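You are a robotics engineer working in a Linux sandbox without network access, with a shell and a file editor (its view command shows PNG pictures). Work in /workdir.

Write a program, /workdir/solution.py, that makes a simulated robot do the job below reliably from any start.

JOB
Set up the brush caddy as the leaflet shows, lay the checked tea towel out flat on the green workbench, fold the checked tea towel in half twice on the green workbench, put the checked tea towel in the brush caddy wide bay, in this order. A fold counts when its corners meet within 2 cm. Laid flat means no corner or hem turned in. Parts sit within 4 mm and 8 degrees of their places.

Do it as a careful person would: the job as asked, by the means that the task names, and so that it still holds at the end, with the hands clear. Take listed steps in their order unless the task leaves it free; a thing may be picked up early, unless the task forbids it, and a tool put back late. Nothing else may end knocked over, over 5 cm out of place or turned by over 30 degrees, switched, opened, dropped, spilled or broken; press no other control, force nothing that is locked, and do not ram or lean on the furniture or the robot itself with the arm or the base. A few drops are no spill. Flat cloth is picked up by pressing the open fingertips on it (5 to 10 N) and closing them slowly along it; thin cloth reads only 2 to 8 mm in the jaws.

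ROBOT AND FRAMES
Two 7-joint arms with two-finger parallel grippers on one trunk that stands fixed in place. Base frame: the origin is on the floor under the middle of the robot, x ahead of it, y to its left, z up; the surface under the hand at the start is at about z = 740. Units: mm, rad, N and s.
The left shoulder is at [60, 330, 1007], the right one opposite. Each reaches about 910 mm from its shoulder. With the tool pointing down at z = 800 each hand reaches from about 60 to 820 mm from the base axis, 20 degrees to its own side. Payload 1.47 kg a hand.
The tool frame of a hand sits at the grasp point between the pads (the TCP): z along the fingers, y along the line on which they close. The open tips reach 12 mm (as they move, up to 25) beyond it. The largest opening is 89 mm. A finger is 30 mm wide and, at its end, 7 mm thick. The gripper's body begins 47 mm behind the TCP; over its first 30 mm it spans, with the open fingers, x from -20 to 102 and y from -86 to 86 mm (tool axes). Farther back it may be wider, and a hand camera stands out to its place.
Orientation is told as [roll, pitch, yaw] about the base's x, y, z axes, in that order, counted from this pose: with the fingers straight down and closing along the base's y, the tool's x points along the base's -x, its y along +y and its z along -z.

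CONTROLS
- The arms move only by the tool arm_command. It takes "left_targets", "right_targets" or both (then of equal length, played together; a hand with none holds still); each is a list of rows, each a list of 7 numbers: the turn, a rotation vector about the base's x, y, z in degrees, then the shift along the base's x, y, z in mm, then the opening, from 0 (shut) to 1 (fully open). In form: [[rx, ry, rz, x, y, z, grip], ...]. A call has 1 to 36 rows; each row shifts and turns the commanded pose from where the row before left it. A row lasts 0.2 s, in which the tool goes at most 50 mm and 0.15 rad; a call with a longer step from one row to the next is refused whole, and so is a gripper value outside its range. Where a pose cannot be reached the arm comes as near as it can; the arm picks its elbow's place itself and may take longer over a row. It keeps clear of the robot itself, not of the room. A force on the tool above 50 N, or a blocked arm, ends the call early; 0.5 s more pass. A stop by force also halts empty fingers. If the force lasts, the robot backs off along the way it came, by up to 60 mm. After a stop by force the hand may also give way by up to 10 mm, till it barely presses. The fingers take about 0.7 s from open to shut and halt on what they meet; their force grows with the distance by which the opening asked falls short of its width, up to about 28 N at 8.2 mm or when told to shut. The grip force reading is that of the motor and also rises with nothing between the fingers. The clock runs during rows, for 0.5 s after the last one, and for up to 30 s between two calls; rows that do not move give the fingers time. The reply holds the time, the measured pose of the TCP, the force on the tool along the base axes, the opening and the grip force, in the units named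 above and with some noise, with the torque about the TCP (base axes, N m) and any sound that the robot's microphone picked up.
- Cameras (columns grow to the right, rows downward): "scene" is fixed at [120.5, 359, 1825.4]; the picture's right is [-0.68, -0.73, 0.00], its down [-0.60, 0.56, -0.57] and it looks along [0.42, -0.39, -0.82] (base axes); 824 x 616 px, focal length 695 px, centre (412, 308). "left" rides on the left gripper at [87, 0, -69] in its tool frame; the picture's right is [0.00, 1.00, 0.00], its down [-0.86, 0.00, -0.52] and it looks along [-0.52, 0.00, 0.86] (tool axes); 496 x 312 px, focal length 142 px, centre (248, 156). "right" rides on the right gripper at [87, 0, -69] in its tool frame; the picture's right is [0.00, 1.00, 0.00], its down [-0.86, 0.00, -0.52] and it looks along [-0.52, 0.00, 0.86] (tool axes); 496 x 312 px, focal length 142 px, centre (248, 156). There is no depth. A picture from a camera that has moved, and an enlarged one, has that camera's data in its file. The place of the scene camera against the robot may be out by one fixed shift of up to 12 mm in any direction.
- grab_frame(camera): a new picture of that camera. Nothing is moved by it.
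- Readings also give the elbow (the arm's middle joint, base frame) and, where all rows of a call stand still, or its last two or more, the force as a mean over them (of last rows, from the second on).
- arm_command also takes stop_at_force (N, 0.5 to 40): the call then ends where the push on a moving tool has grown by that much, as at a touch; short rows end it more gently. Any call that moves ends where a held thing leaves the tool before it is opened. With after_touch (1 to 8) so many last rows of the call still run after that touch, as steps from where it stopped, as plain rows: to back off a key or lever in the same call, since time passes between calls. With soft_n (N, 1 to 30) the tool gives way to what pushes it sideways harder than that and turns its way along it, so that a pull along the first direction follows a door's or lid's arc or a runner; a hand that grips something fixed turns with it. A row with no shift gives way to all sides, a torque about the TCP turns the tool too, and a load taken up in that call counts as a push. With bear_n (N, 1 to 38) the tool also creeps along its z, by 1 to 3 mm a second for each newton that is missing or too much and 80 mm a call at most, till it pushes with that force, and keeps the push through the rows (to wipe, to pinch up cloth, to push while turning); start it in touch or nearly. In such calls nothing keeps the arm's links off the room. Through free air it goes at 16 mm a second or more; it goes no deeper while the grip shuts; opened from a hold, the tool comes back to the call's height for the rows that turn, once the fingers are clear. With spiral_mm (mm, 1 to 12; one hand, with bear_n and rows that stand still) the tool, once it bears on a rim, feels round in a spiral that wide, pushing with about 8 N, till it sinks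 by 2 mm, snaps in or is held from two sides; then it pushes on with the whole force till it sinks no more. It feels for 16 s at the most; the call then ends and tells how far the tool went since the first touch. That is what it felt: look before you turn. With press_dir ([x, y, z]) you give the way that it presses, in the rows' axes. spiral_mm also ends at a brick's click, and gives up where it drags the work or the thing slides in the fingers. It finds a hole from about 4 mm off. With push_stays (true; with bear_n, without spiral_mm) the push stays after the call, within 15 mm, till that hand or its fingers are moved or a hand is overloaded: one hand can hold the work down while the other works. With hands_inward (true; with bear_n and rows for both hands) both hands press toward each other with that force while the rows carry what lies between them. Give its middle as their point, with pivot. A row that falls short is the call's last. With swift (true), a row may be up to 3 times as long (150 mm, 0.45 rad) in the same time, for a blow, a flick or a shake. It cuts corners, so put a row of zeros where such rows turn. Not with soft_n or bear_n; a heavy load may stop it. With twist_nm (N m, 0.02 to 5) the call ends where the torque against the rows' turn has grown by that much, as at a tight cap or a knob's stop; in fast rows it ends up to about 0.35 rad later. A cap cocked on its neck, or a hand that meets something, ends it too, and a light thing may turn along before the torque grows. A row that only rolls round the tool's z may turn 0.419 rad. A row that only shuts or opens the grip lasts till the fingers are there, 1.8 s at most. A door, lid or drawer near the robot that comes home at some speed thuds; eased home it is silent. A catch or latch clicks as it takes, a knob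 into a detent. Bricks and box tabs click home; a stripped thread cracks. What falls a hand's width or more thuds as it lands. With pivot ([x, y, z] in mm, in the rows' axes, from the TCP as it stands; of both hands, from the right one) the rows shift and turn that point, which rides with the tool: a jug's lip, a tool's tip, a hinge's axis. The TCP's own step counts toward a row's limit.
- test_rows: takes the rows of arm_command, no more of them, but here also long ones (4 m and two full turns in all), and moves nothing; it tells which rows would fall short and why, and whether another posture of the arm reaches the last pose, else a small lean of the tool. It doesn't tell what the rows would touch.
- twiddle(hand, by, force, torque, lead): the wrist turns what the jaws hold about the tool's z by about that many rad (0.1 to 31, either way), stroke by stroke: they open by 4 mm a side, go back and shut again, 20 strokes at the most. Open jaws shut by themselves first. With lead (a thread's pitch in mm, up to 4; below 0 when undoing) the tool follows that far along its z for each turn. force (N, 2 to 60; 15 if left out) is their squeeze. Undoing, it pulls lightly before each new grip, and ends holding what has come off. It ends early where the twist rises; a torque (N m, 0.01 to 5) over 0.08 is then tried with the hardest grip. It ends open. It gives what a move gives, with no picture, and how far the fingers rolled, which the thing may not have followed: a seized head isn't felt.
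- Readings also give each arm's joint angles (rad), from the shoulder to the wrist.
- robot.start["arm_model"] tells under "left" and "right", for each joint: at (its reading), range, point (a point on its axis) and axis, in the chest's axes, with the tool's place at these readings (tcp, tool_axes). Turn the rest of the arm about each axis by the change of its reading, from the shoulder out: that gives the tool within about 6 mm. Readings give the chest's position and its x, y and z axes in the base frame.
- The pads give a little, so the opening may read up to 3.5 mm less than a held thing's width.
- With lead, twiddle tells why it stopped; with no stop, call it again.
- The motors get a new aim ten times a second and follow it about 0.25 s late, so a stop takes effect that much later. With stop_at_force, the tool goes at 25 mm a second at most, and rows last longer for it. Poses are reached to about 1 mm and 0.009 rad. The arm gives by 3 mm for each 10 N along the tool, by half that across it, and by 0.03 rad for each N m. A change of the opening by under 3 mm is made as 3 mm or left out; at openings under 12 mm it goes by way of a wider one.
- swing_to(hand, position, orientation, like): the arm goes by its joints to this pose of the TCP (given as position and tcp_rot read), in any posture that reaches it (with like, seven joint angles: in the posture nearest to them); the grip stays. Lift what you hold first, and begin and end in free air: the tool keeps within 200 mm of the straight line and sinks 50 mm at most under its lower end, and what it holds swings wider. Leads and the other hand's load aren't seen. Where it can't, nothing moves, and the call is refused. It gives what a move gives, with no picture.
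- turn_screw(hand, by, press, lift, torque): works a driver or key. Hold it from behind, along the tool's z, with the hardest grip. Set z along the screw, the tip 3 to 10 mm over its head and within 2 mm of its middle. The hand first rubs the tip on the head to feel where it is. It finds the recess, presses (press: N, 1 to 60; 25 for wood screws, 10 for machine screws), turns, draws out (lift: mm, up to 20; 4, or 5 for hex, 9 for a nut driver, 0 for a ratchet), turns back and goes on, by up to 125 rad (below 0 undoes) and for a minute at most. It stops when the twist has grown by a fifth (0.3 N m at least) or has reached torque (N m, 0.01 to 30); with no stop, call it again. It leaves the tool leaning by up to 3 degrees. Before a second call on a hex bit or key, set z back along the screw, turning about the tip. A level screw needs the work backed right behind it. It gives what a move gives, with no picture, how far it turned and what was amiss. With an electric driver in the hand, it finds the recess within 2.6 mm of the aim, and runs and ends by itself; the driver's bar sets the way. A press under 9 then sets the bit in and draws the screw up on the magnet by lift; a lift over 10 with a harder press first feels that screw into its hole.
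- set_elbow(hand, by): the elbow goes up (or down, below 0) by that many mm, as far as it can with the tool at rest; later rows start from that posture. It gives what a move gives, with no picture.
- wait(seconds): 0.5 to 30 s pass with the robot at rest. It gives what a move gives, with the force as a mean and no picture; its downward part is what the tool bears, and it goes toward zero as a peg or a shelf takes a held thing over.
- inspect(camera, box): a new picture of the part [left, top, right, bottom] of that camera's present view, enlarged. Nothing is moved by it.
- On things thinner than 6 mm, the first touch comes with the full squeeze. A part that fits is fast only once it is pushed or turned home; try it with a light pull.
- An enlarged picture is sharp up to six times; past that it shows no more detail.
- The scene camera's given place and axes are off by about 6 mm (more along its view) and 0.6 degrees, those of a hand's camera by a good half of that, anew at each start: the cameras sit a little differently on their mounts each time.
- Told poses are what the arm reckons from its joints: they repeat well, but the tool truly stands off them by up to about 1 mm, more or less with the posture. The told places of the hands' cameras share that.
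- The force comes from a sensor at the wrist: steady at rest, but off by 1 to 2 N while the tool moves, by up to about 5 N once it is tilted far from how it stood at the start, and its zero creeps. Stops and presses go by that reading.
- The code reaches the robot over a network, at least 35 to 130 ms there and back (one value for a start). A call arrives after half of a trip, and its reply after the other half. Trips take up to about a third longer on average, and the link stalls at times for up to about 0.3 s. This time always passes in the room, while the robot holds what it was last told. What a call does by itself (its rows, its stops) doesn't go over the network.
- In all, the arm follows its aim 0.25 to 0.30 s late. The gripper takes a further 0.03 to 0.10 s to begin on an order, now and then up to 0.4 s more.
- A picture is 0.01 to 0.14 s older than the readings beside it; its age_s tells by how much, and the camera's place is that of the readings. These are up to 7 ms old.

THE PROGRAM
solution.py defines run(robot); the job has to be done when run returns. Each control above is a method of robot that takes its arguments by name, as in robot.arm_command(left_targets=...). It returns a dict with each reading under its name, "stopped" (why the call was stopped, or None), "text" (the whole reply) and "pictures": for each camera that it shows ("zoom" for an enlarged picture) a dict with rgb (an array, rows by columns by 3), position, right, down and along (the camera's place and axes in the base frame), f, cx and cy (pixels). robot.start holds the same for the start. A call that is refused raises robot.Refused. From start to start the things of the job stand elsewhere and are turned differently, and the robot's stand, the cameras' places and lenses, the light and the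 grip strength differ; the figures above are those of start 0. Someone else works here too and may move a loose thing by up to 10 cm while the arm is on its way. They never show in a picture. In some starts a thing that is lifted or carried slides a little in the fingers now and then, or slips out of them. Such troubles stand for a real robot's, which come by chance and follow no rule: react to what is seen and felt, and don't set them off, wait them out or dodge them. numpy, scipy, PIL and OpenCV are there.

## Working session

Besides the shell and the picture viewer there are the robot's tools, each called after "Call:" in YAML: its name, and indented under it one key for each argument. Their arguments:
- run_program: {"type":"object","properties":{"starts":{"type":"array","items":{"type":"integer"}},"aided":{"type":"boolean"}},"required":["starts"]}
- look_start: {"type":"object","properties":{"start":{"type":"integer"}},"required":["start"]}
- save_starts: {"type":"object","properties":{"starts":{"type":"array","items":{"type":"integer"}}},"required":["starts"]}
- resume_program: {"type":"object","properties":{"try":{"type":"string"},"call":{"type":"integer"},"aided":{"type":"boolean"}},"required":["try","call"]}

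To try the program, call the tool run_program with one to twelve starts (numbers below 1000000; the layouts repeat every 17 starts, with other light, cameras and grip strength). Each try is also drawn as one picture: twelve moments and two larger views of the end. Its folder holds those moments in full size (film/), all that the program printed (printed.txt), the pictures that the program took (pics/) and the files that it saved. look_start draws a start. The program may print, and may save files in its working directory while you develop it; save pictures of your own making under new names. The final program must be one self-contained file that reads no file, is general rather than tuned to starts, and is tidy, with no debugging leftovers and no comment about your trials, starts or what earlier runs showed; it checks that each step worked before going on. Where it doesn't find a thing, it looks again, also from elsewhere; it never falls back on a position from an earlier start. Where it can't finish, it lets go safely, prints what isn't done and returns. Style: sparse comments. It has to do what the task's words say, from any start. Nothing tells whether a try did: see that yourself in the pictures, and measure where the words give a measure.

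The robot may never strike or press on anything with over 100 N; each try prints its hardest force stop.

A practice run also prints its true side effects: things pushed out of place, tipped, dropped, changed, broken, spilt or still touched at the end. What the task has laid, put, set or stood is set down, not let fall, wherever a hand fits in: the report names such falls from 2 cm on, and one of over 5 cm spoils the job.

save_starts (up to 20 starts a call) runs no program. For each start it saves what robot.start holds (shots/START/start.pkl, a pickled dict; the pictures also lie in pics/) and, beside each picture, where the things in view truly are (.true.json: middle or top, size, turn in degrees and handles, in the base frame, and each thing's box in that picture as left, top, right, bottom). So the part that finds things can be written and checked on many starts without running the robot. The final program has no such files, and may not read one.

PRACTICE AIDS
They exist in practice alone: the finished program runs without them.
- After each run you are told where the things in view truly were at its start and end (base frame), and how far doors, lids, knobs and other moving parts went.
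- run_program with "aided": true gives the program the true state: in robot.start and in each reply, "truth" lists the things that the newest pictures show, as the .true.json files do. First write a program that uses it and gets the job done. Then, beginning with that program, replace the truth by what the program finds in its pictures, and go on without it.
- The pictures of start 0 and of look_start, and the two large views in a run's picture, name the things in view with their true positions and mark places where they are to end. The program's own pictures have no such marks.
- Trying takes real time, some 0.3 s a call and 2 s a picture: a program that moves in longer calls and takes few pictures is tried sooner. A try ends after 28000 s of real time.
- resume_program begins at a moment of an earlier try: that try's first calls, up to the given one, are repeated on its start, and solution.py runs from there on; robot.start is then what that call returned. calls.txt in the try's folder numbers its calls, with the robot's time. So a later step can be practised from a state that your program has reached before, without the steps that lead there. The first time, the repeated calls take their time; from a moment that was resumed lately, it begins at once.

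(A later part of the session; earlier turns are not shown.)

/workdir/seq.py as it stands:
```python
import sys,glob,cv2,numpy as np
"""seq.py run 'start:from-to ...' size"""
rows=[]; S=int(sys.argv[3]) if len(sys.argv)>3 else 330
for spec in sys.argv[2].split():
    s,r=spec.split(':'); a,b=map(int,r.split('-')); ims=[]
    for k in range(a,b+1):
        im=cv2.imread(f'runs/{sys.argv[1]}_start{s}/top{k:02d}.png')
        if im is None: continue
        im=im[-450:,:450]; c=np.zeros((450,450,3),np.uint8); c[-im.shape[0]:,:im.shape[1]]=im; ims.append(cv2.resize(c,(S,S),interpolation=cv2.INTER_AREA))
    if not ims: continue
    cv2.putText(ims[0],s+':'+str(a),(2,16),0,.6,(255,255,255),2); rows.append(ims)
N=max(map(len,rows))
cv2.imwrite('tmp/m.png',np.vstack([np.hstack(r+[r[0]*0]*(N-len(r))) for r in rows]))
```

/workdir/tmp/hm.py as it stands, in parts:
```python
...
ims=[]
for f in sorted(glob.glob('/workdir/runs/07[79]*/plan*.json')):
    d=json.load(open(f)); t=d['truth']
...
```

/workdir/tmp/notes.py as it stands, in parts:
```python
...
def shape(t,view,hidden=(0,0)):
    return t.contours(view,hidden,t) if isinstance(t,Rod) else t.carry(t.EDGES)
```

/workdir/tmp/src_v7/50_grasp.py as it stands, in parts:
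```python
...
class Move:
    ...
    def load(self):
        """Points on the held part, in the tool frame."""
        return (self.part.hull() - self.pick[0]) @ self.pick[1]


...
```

View /workdir/tmp/m.png

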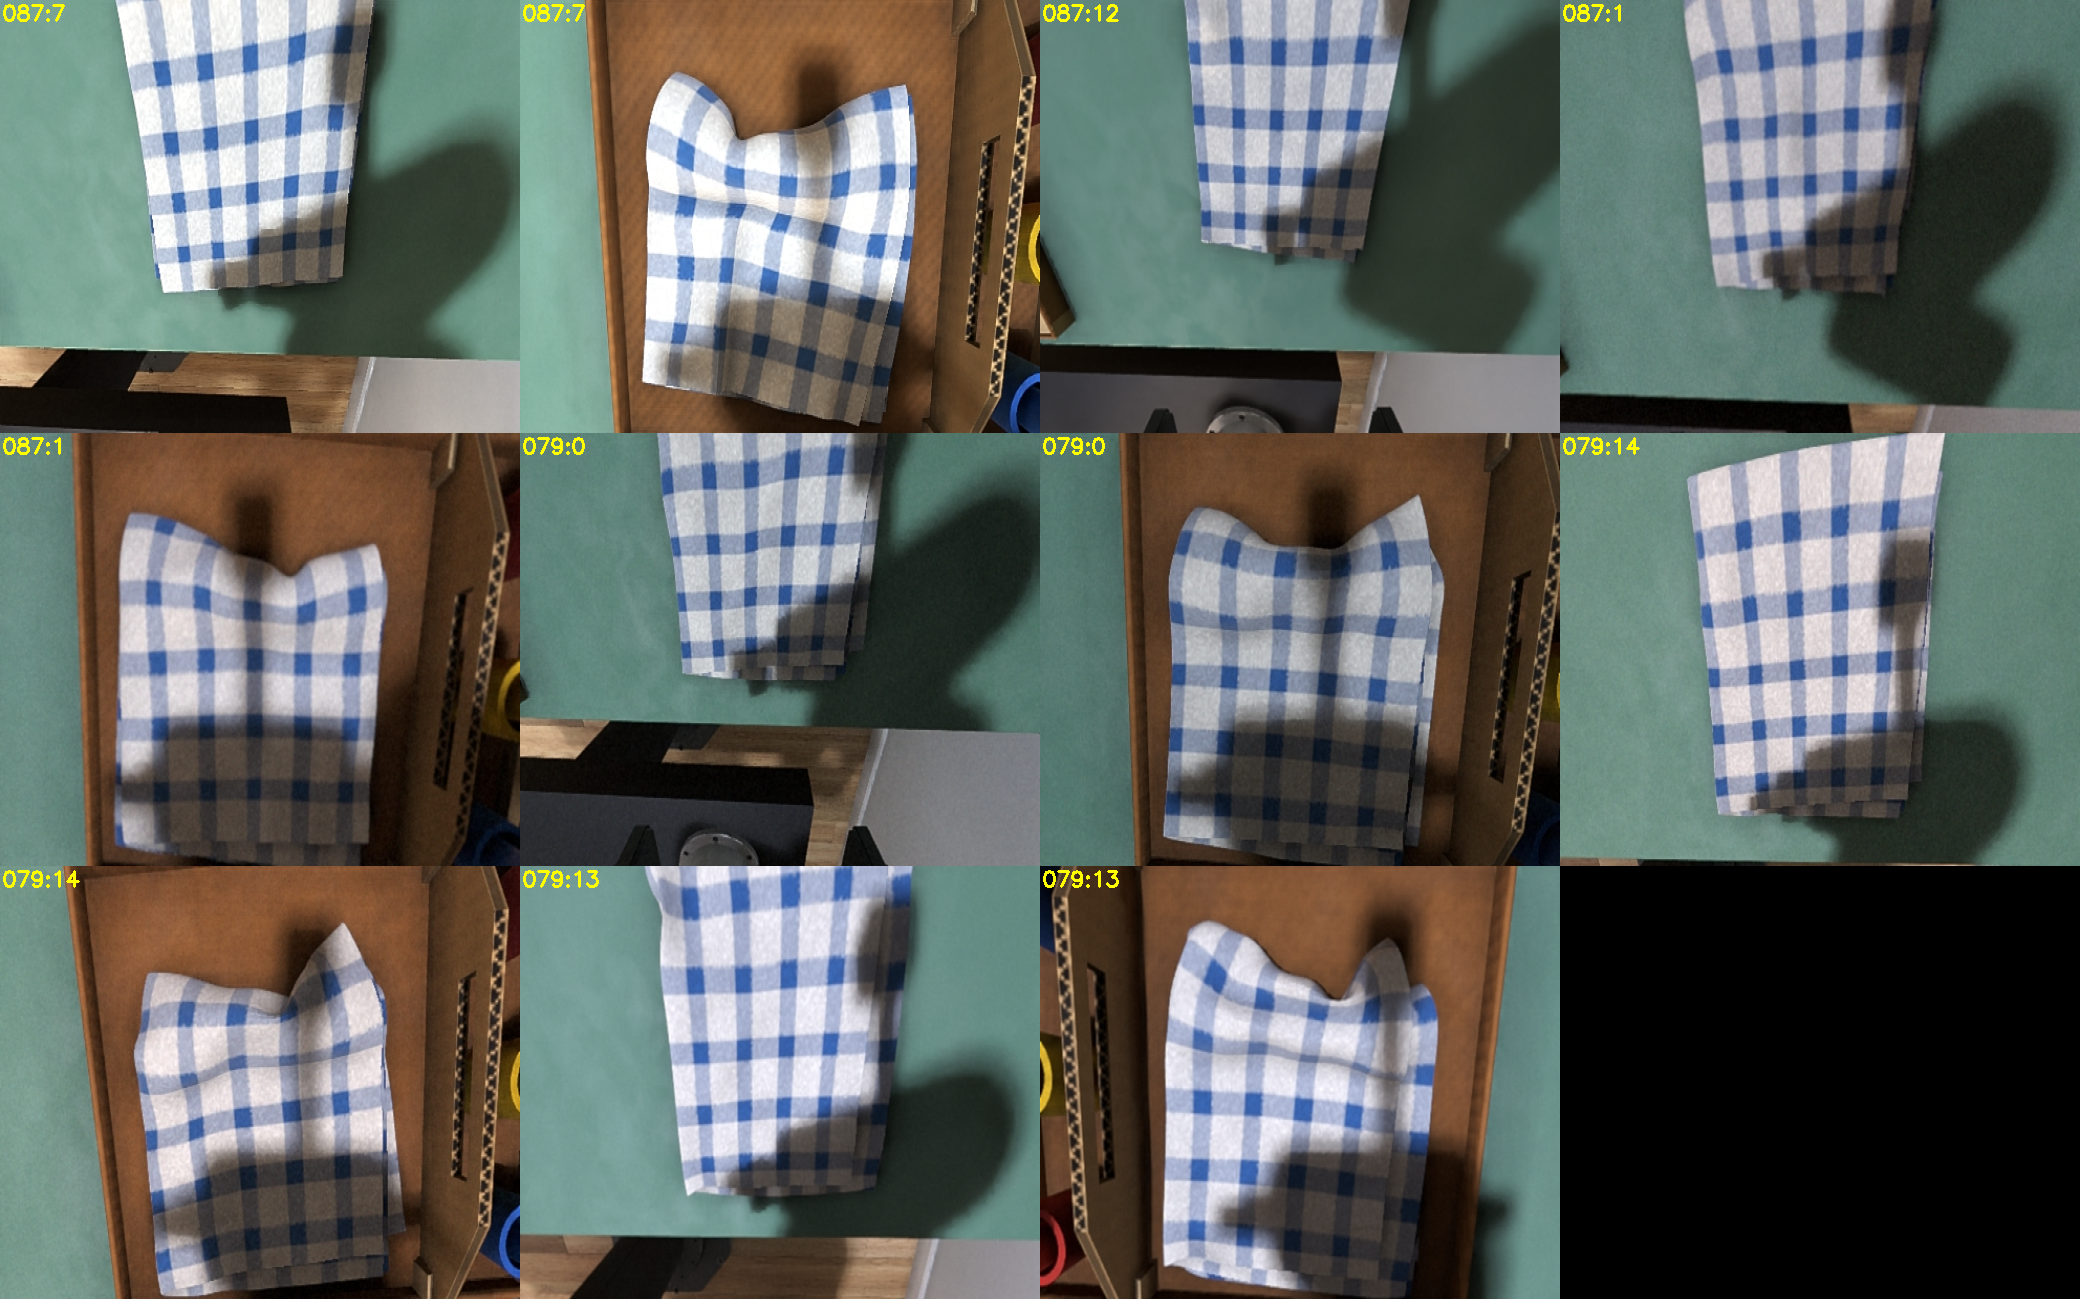

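```bash
cd /workdir; cat mock2.py; cat tmp/cl.py; cat tmp/m4.py; grep -h -B3 "TROUBLE the towel is out" runs/087_start5/log.txt runs/087_start13/log.txt | cut -c1-200; grep -h SITE runs/087_*/log.txt
```

```text
"""Runs the towel moves on a kinematic robot with saved plans."""
import sys,os,pickle; sys.path.insert(0,'/workdir'); sys.path.insert(0,'/workdir/tmp')
import numpy as np,cv2,json
from scipy.spatial.transform import Rotation
n=int(sys.argv[1]); D=f'/workdir/tmp/mock2/x_start{n}'; os.makedirs(D,exist_ok=True); os.chdir(D)
for f in os.listdir('.'): os.remove(f)
g={}; exec(compile(open('/workdir/solution.py').read(),'solution.py','exec'),g)
class Robot:
    class Refused(Exception): pass
    def __init__(s):
        s.start=pickle.load(open(f'/workdir/shots/{n%17}/start.pkl','rb')); s.r=dict(s.start)
        s.ch={h:g['Chain'](s.start,h) for h in('left','right')}
    def out(s,stopped=None,**k):
        s.r['text']=''; s.r['stopped']=stopped; return dict(s.r,**k)
    def set(s,h,p,R):
        q=s.ch[h].posture(p,R)
        if q is None: print('UNREACHABLE',h,p.round()); return False
        if s.ch[h].solve(p,R) is None: print('tight',h,p.round(),round(g['split_pose'](R)[1]),q.round(1))
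        s.r[h+'_joint angles']=q; s.r[h+'_position']=p; s.r[h+'_tcp_rot']=Rotation.from_matrix(R@g['TOOL_DOWN']).as_euler('xyz'); return True
    def arm_command(s,**k):
        stopped=None
        for h in('left','right'):
            rows=k.get(h+'_targets')
            if not rows: continue
            assert 1<=len(rows)<=36
            p=np.array(s.r[h+'_position'],float); R=Rotation.from_euler('xyz',s.r[h+'_tcp_rot']).as_matrix()@g['TOOL_DOWN']
            for r in rows:
                m=3 if k.get('swift') else 1
                assert np.linalg.norm(r[3:6])<=50*m and np.radians(np.linalg.norm(r[:3]))<=0.15*m and 0<=r[6]<=1,r
                p=p+r[3:6]; R=Rotation.from_rotvec(np.radians(r[:3])).as_matrix()@R
            if 'stop_at_force' in k:
                stopped='touch'; p[2]=max(p[2],766)
                if rows[0][4]<-5: p[1]+=50
            s.set(h,p,R); s.r[h+'_opening']=max(rows[-1][6]*88.8,2)
        s.r['clock']+=0.2*len(rows or k['left_targets'])+0.5
        return s.out(stopped)
    def swing_to(s,hand,position,orientation,like): s.set(hand,np.array(position),Rotation.from_euler('xyz',orientation).as_matrix()@g['TOOL_DOWN']); return s.out()
    def set_elbow(s,**k): return s.out()
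    def wait(s,**k): return s.out()
g['note_air']=lambda s:None
class P(g['Plan']):
    def __init__(s,f):
        s.rgb=np.float32(cv2.imread(f.replace('json','png'))[...,::-1]); d=json.load(open(f)); s.origin=np.array(d['origin']); s.d=d
        s.xy=s.origin-np.stack(np.mgrid[:s.rgb.shape[0],:s.rgb.shape[1]],-1); s.seen=s.rgb.sum(-1)>0
def cloth(run,k):
    p=P(f'/workdir/runs/{run}_start{n}/plan{k:02d}.json'); return g['Cloth'](p,p.seen&(p.xy[...,0]>p.xy[...,0].min()+12))
robot=Robot(); rig,S,R=g['load_state'](robot); T=g['Towel'](S)
def step(name,f):
    t=robot.r['clock']
    try: f(); print(name,'ok %.0fs'%(robot.r['clock']-t))
    except g['Failed'] as e: print(name,'Failed',e)
exec(open('/workdir/'+sys.argv[2]).read())
import sys; sys.path.insert(0,'/workdir')
import devlib,json,glob,cv2,numpy as np
g=devlib.source()
class P(g['Plan']):
    def __init__(s,f):
        s.rgb=np.float32(cv2.imread(f.replace('json','png'))[...,::-1]); d=json.load(open(f)); s.origin=np.array(d['origin']); s.d=d
        s.xy=s.origin-np.stack(np.mgrid[:s.rgb.shape[0],:s.rgb.shape[1]],-1); s.seen=s.rgb.sum(-1)>0
def load(f):
    p=P(f); n=int(f.split('start')[1].split('/')[0])%17
    front=303 if n in(13,14) else 253 if n in(0,4,5,7,8,11) else 203
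    return g['Cloth'](p,p.seen&(p.xy[...,0]>front+4))
exec(open('/workdir/tmp/m3.py').read().split("T.pinch_layers.__func__")[0])
T.look=lambda *a:tri
narrow=fake([h+[-10,-15],h+[-10,-215],h+[290,-225],h+[280,-15]])
goal=np.minimum(h+[140,-150],425)
for a in (90,-90,20): step('turn %d'%a,lambda:T.turn_round(narrow,a,goal)); step('turnfull',lambda:T.turn_round(full,a,goal))
o=goal-h; far=fake(rect(max(o[0]-150,S.front-h[0]+3),o[0]+150,0,-300)); hem=far.cleanest_hem(.5); print([c.tip.round() for c in hem],T.in_left_reach(hem[1].tip),far.flaws().round(1))
step('rehang',lambda:T.rehang(*hem)); step('pull',lambda:T.pull_open(stack))
pl=T.pinch_layers; T.pinch_layers=lambda a,b,c,d:pl(a,b,c,1)
step('fold1',lambda:T.fold_across(full)); step('spin',lambda:T.turn_round(strip,90,h+[155,-155])); step('fold2',lambda:T.fold_again(strip2))
g['LOG'].flush(); L=[l for l in open('log.txt') if l.startswith('DUET')]
print('least gap',min(float(l.split()[-1]) for l in L),'bad',sum('False' in l for l in L),'of',len(L),[l.strip() for l in open('log.txt') if l.startswith('PINCH')])
MARK far
SMOOTH True [589.8, -216.7] [608.8, -214.9] 0.17
SMOOTH True [614.8, -523.5] [614.8, -528.2] -0.18
TROUBLE the towel is out of reach
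--
MARK far
SMOOTH True [607.8, -220.5] [650.0, -219.3] -0.48
SMOOTH True [631.6, -531.3] [650.0, -539.4] 0.06
TROUBLE the towel is out of reach
SITE [285.0, -245.0] 680.36
SITE [263.8, -245.0] 623.81
SITE [285.0, -245.0] 708.12
SITE [285.0, -245.0] 681.59
SITE [325.0, -245.0] 735.18
SITE [285.0, -245.0] 663.69
SITE [263.6, -245.0] 623.57
SITE [285.0, -245.0] 734.5
SITE [285.0, -245.0] 699.02
SITE [285.0, -245.0] 721.75
SITE [285.0, -245.0] 700.38
SITE [285.0, -245.0] 655.95
```

```bash
cd /workdir; cat src/45_scene.py src/50_grasp.py src/40_vantage.py
```

```text
# ---------------------------------------------------------------- the scene

class Scene:
    """Where the things are, as last seen."""
    LOW, HIGH = (170, -680), (900, 380)

    def __init__(self, rig):
        self.rig = rig
        self.caddy = self.board = self.leaflet = self.heap = None
        self.front = self.left_edge = None
        self.loose, self.doubted = [], []
        self.calibrated = set()
        self.surveys = 0

    def park(self, hand):
        p = hand.chain.shoulder + [300, np.sign(hand.chain.shoulder[1]) * 110, 90]
        if norm(hand.p - p) > 20:
            hand.move(hand.leaning(at(hand.p, max(hand.p[2], CRUISE)), hand.R, hand.p))
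            hand.travel(p, tool(hand.bearing(p) + 180))

    def use(self, hand):
        self.park(self.rig.left if hand is self.rig.right else self.rig.right)
        return hand

    def wide_views(self):
        """Pictures of the bench from several places, a little different each time."""
        left, right = self.rig.left, self.rig.right
        jog = at(35 * direction(137 * self.surveys), 0) * (self.surveys > 0)
        self.surveys += 1
        views = {left: [], right: []}
        TRUTH["tag"] = "wide"  # DEV
        for hand, eye, R in ((left, (520, 130, 470), tool(180, -15)), (right, (470, -330, 470), tool(180, -13)),
                             (right, (520, -330, 470), tool(180, -42)), (right, (290, -70, 400), tool(-20, 10))):
            self.use(hand).travel(*hand.leaning(*eye_at(eye + BENCH * UP + jog, R), eye + BENCH * UP))
            views[hand] += panorama(hand) if R[2, 2] < -0.9 else [hand.picture([100, 0, 396, 186])]
        TRUTH["tag"] = ""  # DEV
        for hand in views:
            hand.lens.cast = bench_cast(views[hand])
        return views

    def find(self, kind, space, least):
        fits = [(score, *thing.fitted(space.views)) for score, thing in kind.candidates(space, 3) if score > least]
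        if not fits:
            return None
        score, thing, share = max(fits, key=lambda fit: fit[0] * (fit[2] + 0.1))
        log("FIND", kind.__name__, score, share, thing.xy, thing.yaw)  # DEV
        return thing

    def survey(self):
        """Finds everything but the small parts; returns what it saw."""
        views = self.wide_views()
        every = sum(views.values(), [])
        self.caddy = self.find(Caddy, Space(every, self.LOW, self.HIGH), 0.2)
        if self.caddy is None:
            raise Failed("the caddy is not to be seen")
        for hand in (self.rig.right, self.rig.left):
            if hand not in self.calibrated:
                self.caddy = calibrate(self.use(hand), self.caddy, views[hand])
                self.calibrated.add(hand)
        space = self.on_bench(Space(every, self.LOW, self.HIGH))
        self.caddy = self.caddy.fitted(every, 2.0, 1.0, 0.3)[0] if self.surveys > 1 else self.caddy
        self.board = self.find(Board, space.within(~self.caddy.covers(space.xy, 30)), 0.12) or self.board
        behind = (self.board or self.caddy).xy[0] + 50
        self.leaflet = self.find(Leaflet, Space(every, (behind, -800), (1000, 330)), 0.3) or self.leaflet
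        plan = Plan(views[self.rig.right][:4], (220, -750), (730, 50), BENCH + 10)
        self.heap = Cloth(plan, ~np.any([thing.covers(plan.xy, 12) for thing in self.furniture()], 0))
        return space

    def on_bench(self, space):
        """Finds the bench's front and left edges; returns the space over it."""
        labels, _ = ndimage.label(ndimage.binary_opening(space.level(BENCH)[COLOURS.index("bench")] > 0.5, iterations=4))
        sizes = np.bincount(labels.ravel())
        sizes[0] = 0
        x, y = space.xy[sizes[labels] > sizes.max() / 8].T
        self.front, self.left_edge = np.percentile(x, 0.3) + 1, np.percentile(y, 99.7) - 3
        log("BENCH", self.front, self.left_edge)  # DEV
        return space.within((space.xy[..., 0] > self.front) & (space.xy[..., 1] < self.left_edge))

    def furniture(self):
        return [thing for thing in (self.caddy, self.board, self.leaflet) if thing]

    def obstacles(self):
        """The blocks of the furniture, with the caddy set up."""
        return np.array([b for thing in self.furniture() + [part.standing(self.caddy, foot) for part, foot, _ in STEPS]
                         for b in thing.blocks()])

    def floor(self, point):
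        for thing in (self.caddy, self.board):
            if thing and thing.covers(point):
                return BENCH + thing.SOLID[0][4]
        return BENCH

    def settled(self, rod):
        """The rod set level on what is under it, if it is nearly so."""
        axis = UP if rod.upright else at(rod.axis, 0)
        level = rod.placed(rod.centre + (self.floor(rod.centre) - rod.floor) * UP, axis)
        return level if norm(level.centre - rod.centre) < 8 and norm(level.axis - rod.axis) < 0.15 else rod

    def is_doubted(self, part):
        return any(norm(centre - part.centre) < 8 for centre in self.doubted)

    def find_parts(self, space, kind, count, taken):
        """The likeliest parts of a kind that are not where other things are."""
        if kind is HANDLE:
            handle = self.find(Handle, space, 0.1)
            if handle:
                handle.rise = self.floor(handle.centre) - BENCH
            return [handle.fitted(space.views, 2.0)[0]] if handle else []
        hidden = (35 if kind.length > 100 else 0, 0)
        fits = [rod.fitted(space.views, hidden=hidden if rod.upright else (0, 0)) for rod in kind.candidates(space, count + 2)]
        found = []
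        for rod, sure in sorted(fits, key=lambda fit: self.is_doubted(fit[0]) - fit[1]):
            printed = self.leaflet and self.leaflet.covers(rod.centre, -5)
            others = np.array([b for other in found + taken for b in other.blocks()]).reshape(-1, 9)
            if sure > 0.15 and not printed and clearance(np.linspace(rod.foot, rod.head, 9), others) > 0:
                found.append(self.settled(rod))
                log("PART", kind.name, sure, rod.centre, rod.axis * 100, true_miss(found[-1]))  # DEV
        return found[:count]

    def blocks(self, things):
        """The obstacles that the furniture, the towel and the given things make."""
        blocks = [b for thing in self.furniture() + things for b in thing.blocks()]
        if self.heap.found:
            inside = ndimage.distance_transform_edt(self.heap.mask)[::12, ::12]
            for xy, depth in zip(self.heap.plan.xy[::12, ::12][inside > 4], inside[inside > 4]):
                if all(clearance(at(xy, BENCH)[None], np.array(rod.blocks())) > 8 for rod in self.loose if not rod.upright):
                    blocks.append(block(xy, (0, 0), BENCH + min(depth, 35), radius=4))
        return np.array(blocks)


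# ---------------------------------------------------------------- planning grasps

SPARE = 12.0
HOVER = 48.0


def gripper_parts(opening):
    """Points on the two fingers, on the body and wrist, and on the camera, in the tool frame."""
    half = opening / 2
    profile = np.vstack([[(half, TIP), (half + 7, TIP), (half + 7, 14), (half + 13, 12), (half + 13, 0)],
                         np.linspace((half + 13, -18), (52 + 0.43 * opening, -40 - 0.26 * opening), 6)])
    fingers = [np.array([(x, side * y, z) for x in (-15, -5, 5, 15) for y, z in profile]) for side in (-1, 1)]
    across = np.linspace(-53, 53, 10)
    body = np.vstack([grid(np.linspace(-28, 28, 6), across, -47), grid([-31, 31], across, -59),
                      grid([-38, 38], across, np.arange(-71, -140, -13)), *[circle(50, z, 20) for z in range(-150, -250, -16)]])
    camera = np.vstack([grid(np.linspace(38, 102, 7), np.linspace(-25, 25, 5), -55), grid(102, [-25, -12, 0, 12, 25], [-70, -85])])
    return *fingers, body, camera


def gripper(opening):
    return np.vstack(gripper_parts(opening))


def close_view(hand, points, margin=25.0):
    """An enlarged picture that holds the points, less what the gripper itself hides."""
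    *fingers, body, _ = gripper_parts(hand.opening)
    own = [finger[finger[:, 2] > -35] for finger in fingers] + [body[body[:, 2] > -60]]
    return zoom(hand, points, margin).without([hand.p + part @ hand.R.T for part in own])


def clearance(points, blocks):
    """The least distance between a set of points and the blocks."""
    offset = points[..., None, :2] - blocks[:, :2]
    ahead = offset[..., 0] * blocks[:, 4] + offset[..., 1] * blocks[:, 5]
    along = np.abs(ahead) - blocks[:, 2]
    across = np.abs(offset[..., 1] * blocks[:, 4] - offset[..., 0] * blocks[:, 5]) - blocks[:, 3]
    flat = np.hypot(np.maximum(along, 0), np.maximum(across, 0)) + np.minimum(np.maximum(along, across), 0) - blocks[:, 6]
    over = (points[..., None, 2] - blocks[:, 7] - ahead * blocks[:, 8]) / np.hypot(1, blocks[:, 8])
    gaps = np.where((flat > 0) & (over > 0), np.hypot(flat, over), np.maximum(flat, over))
    return gaps.min((-1, -2), initial=100)


def posed(points, poses):
    return np.array([p + points @ R.T for p, R in poses])


def carry(hand, goal, blocks, load=np.zeros((0, 3))):
    """Up, across and down to a pose, as low as the things on the way allow."""
    points, best = np.vstack([gripper(hand.opening if len(load) else hand.grip), load]), None
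    foot = load[np.argmin(load @ hand.R[2])] if len(load) else np.zeros(3)
    for z in np.arange(BENCH + 110, BENCH + 330, 20):
        tops = [(p, R) if p[2] >= z else hand.leaning(at(p, z), R, at(p, z) + R @ foot) for p, R in ((hand.p, hand.R), goal)]
        across = hand.path(*tops, speed=15, spin=5)[len(hand.path(tops[0], speed=15, spin=5)) - 1:]
        gap = clearance(posed(points, across), blocks[blocks[:, 7] > z - 190]).min()
        if best is None or gap > best[0] + 1:
            best = gap, tops
        if gap > 14:
            break
    log("CARRY", z, best[0])  # DEV
    if norm(best[1][0][0] - hand.p) > 2:
        hand.move(best[1][0])
    hand.travel(*best[1][1])
    hand.move(goal, speed=30)


def stances(thing, hold, blocks, picking=False):
    """The poses with which the open gripper can have a hold on a thing, each with a cost, the roomiest first."""
    poses = [(thing.centre + frame @ hold[1], frame @ hold[2]) for frame in thing.frames()]
    points = posed(gripper(thing.width + SPARE), poses)
    near = np.linalg.norm(blocks[:, :2] - thing.centre[:2], axis=1) < 260 + blocks[:, 2:4].max(1)
    gaps = clearance(points, blocks[near & (blocks[:, 7] > max(thing.floor + 1, points[..., 2].min() - 11))])
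    eyes = posed(CAMERA[None], poses) + HOVER * UP
    sights = clearance(eyes + (thing.centre + (thing.centre[2] - thing.floor) / 2 * UP - eyes) * np.linspace(0.2, 0.9, 12)[:, None],
                       blocks[near]) if picking else np.full(len(poses), 100)
    found = [(max(0, 11 - gap) ** 2 / 8 + 4 * (sight < 3), pose)
             for gap, sight, pose, low in zip(gaps, sights, poses, points[..., 2].min(1))
             if gap > 2 and low > thing.floor + 2 and pose[1][2, 2] < (-0.68 if thing.upright else -0.5)]
    return sorted(found, key=lambda stance: stance[0])


def best_stance(hand, found, rise, blocks):
    """The cheapest of the stances that a hand can take and rise from."""
    def cost(stance):
        p, R = stance[1]
        return (stance[0] + ((norm(p[:2] - hand.chain.shoulder[:2]) - 470) / 170) ** 2
                + (wrap(split_pose(R)[1] - hand.bearing(p) + 180) / 140) ** 2)

    for stance in sorted(found, key=cost):
        p, R = stance[1]
        if abs(wrap(split_pose(R)[1] - hand.bearing(p))) < 12 or norm(p - 250 * R[:, 2] - hand.chain.shoulder) > 760:
            continue
        q = hand.chain.solve(p + rise * UP, R)
        q = hand.chain.solve(p, R) if q is not None else None
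        if q is not None and abs(q[5]) > 0.25:
            joints = hand.chain.forward(q)[2]
            if clearance(np.linspace(joints[3], joints[5], 8), blocks) > 65:
                return cost(stance) + 10 * max(0, 0.7 - q[5]), stance[1]
    return np.inf, None


class Move:
    """Which hand takes a part where, and with what poses."""

    def __init__(self, cost, hand, part, pick, goal, place):
        self.cost, self.hand, self.part, self.pick, self.goal, self.place = cost, hand, part, pick, goal, place

    def carried(self):
        """The part where the hand holds it now."""
        R = self.hand.R @ self.pick[1].T
        return self.part.moved(self.hand.p - R @ self.pick[0], R)

    def load(self):
        """Points on the held part, in the tool frame."""
        return (self.part.hull() - self.pick[0]) @ self.pick[1]


def plan_move(hands, part, goal, depth, blocks):
    """The cheapest way to take a part to a goal that is entered from depth above; None if there is none."""
    best = None
    for hold in sorted(part.holds(), key=lambda hold: hold[0]):
        if best and hold[0] + 1 > best.cost:
            break
        places = stances(goal, hold, blocks)
        picks = places and stances(part, hold, blocks, True)
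        if not picks or best and hold[0] + picks[0][0] + places[0][0] + 1 > best.cost:
            continue
        for hand in hands:
            first, pick = best_stance(hand, picks, HOVER, blocks)
            second, place = best_stance(hand, places if pick else [], max(HOVER, depth + SPARE), blocks)
            if place and (best is None or hold[0] + first + second < best.cost):
                best = Move(hold[0] + first + second, hand, part, pick, goal, place)
    return best


# ---------------------------------------------------------------- taking pictures

CAMERA_AXES = np.array([[0.0, 1, 0], [-0.857, 0, -0.515], [-0.515, 0, 0.857]])
CRUISE = BENCH + 225


def zoom(hand, points, margin=25.0):
    """An enlarged picture that holds the points."""
    whole = hand.rig.robot.start["pictures"][hand.side]
    size = np.array(whole["rgb"].shape[1::-1])
    local = ((np.array(points) - hand.p) @ hand.R - CAMERA) @ CAMERA_AXES.T
    depth = np.maximum(local[:, 2:], 30)
    pixels, room = size / 2 + whole["f"] * local[:, :2] / depth, margin * whole["f"] / depth
    low, high = (pixels - room).min(0), (pixels + room).max(0)
    box = size * np.clip(((high - low) / size).max(), 0.2, 1)
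    corner = np.clip((low + high - box) / 2, 0, size - box)
    return hand.picture([*corner, *(corner + box)])


def panorama(hand):
    """Four pictures that cover what the fingers leave free."""
    return [hand.picture([u, v, u + 149, v + 94]) for u in (100, 247) for v in (0, 90)]


def eye_at(eye, R):
    return np.asarray(eye, float) - R @ CAMERA, R


def look_down(hand, target, distance, yaw, slant=0):
    """Takes the camera over the target, slanted as little from the given slant as its reach needs."""
    axis = at(-perp(direction(hand.bearing(target))), 0)
    for angle in sorted(range(-30, 55, 6), key=lambda a: abs(a - slant)):
        lean = turn(axis, angle)
        p, R = eye_at(target + lean @ UP * distance, lean @ tool(yaw, -10))
        p[2] = max(p[2], CRUISE)
        if hand.reaches(p, R):
            return hand.travel(p, R)
    raise Failed("the camera cannot get there")


def calibrate(hand, caddy, far_views):
    """Learns how the camera sits from pictures of the caddy's holes and pegs; returns the caddy."""
    lens, rims = hand.lens, joined(Caddy.HOLE_RIMS, Caddy.PEG_RIMS)
    target, views, marks = caddy.point([95, 0, 25]), [], []
    for off, slant in ((90, 0), (180, 0), (180, 24), (270, 0)):
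        look_down(hand, target, 260, hand.bearing(target) + off, slant)
        views.append(zoom(hand, caddy.point(grid([45, 150], [-90, 90], 25)), 8))
        x = slide(views[-1:], lambda x, view: Caddy(*x).carry(rims), np.r_[caddy.xy, caddy.yaw], 14)
        marks.append(views[-1].project(Caddy(*x).point(rims[0])))

    def contours(x, view):
        lens.error = x[4:]
        return Caddy(*x[:4]).carry(rims)

    def misses(x):
        shapes = [contours(x, view)[0] for view in views]
        return np.r_[np.ravel([view.project(points) - mark for view, points, mark in zip(views, shapes, marks)]) / 15,
                     (x - guess) / spread]

    guess = np.r_[caddy.xy, caddy.yaw, 0, lens.error]
    spread = np.r_[20, 20, 5, 1, [0.006] * 3, [3.5] * 3]
    x, _ = refine(views, contours, least_squares(misses, guess, x_scale=spread).x, spread, (3, 3, 2, 1.2))
    x, _ = refine(views + far_views, contours, x, spread, (4, 3, 2, 1.2))
    x, share = refine(views, contours, x, spread / 1000, (1.2,))
    log("CAL", hand.side, x[:4], np.degrees(x[4:7]) * 10, x[7:], share)  # DEV
    lens.error = x[4:] if share > 0.6 else guess[4:]
    if share <= 0.6:
        raise Failed("the caddy is not where it was seen")
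    return Caddy(*x[:4])
```

```bash
cd /workdir; python3 - <<'E'
import cv2,numpy as np,glob,json
ims=[]
for r in ('079','080','081','083'):
  for d in sorted(glob.glob(f'runs/{r}_start*')):
    fs=sorted(glob.glob(d+'/plan*.json'))
    for f in [f for f in fs if json.load(open(f))['label'] in('open','rehang')][:2]:
        im=cv2.imread(f.replace('plan','top').replace('.json','.png')); im=im[-450:,:450]; c=np.zeros((450,450,3),np.uint8); c[-im.shape[0]:,:im.shape[1]]=im
        c=cv2.resize(c,(330,330),interpolation=cv2.INTER_AREA); cv2.putText(c,d[5:],(2,18),0,.7,(255,255,255),2); ims.append(c)
for s in (1,5,7,8,13):
    fs=sorted(glob.glob(f'runs/087_start{s}/plan*.json'))
    for f in [f for f in fs if json.load(open(f))['label'] in('rehang',)][:2]:
        im=cv2.imread(f.replace('plan','top').replace('.json','.png')); im=im[-450:,:450]; c=np.zeros((450,450,3),np.uint8); c[-im.shape[0]:,:im.shape[1]]=im
        c=cv2.resize(c,(330,330),interpolation=cv2.INTER_AREA); cv2.putText(c,'087_%d'%s,(2,18),0,.7,(255,255,255),2); ims.append(c)
while len(ims)%7: ims.append(ims[0]*0)
cv2.imwrite('tmp/m.png',np.vstack([np.hstack(ims[i:i+7]) for i in range(0,len(ims),7)]))
E
grep -l "far - 10\|far-10\|-28" exp/*.py; grep -n "def lay" -A8 exp/*.py | head -40
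```

```text
exp/h0.py:37:def lay2(T,ROLL=25):
exp/h0.py-38-    hand=T.right; end,R=T.home+[130,-195],tool(180)
exp/h0.py-39-    hand.move(at(hand.p,BENCH+215),(at(end-[0,250],BENCH+215),R),speed=25); corners(T,'air'); print(hand.opening)
exp/h0.py-40-    hand.move(*[at(end-[0,back],BENCH+TIP+height) for back,height in ((250,165),(230,125),(120,85),(30,36),(0,12))],(at(end,BENCH+8)-TIP*tool(180,0,ROLL)[:,2],tool(180,0,ROLL)),speed=20)
exp/h0.py-41-    corners(T,'laid'); hand.set_grip(24,3); hand.move(hand.p-25*hand.R[:,2],hand.p+100*UP,speed=25)
exp/h0.py-42-    C=corners(T,'done'); print(np.linalg.norm(C[:,None]-C,axis=-1).round())
exp/h0.py-43-def scoop2(T,hand,edge,inward,depth,yaw,force=10):
exp/h0.py-44-    opening=depth+6; xy=edge+inward*(opening/2-6); R=turn(at(perp(inward),0),-3)@tool(yaw)
exp/h0.py-45-    T.hover(hand,xy,R,opening); T.touch(hand,xy,R,20); rows=[hand.row()]*2
```

View /workdir/tmp/m.png

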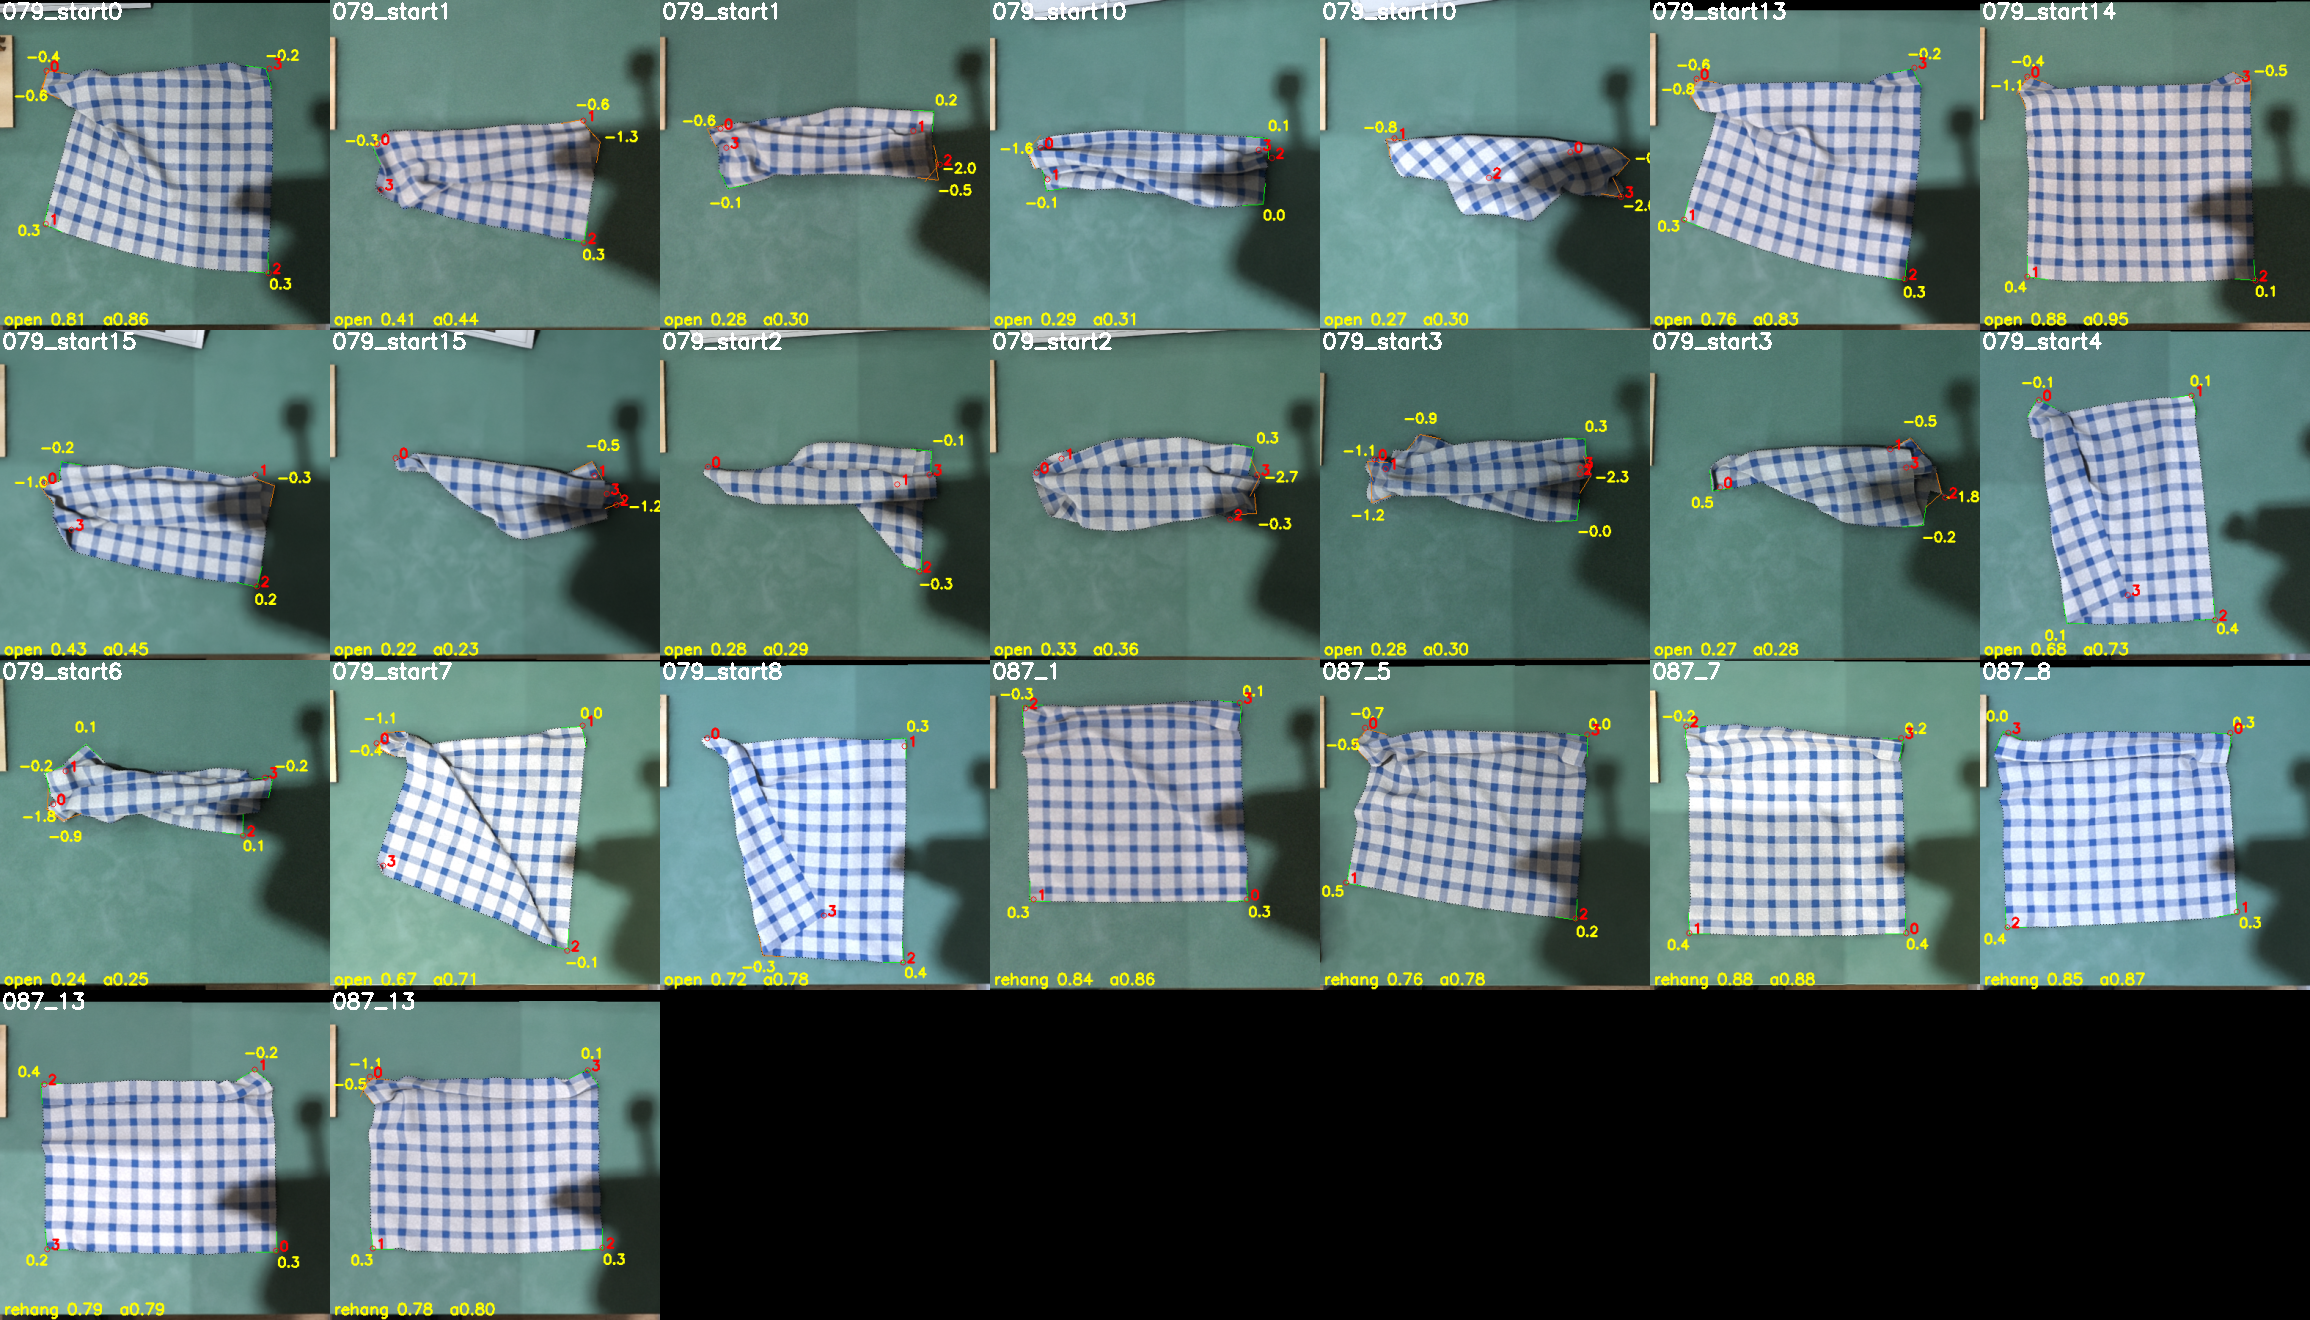

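```bash
cd /workdir; python3 seq.py 087 "10:12-19 8:11-18 12:11-18" 320
```

```text
[ WARN:0@0.056] global loadsave.cpp:275 findDecoder imread_('runs/087_start10/top19.png'): can't open/read file: check file path/integrity
```

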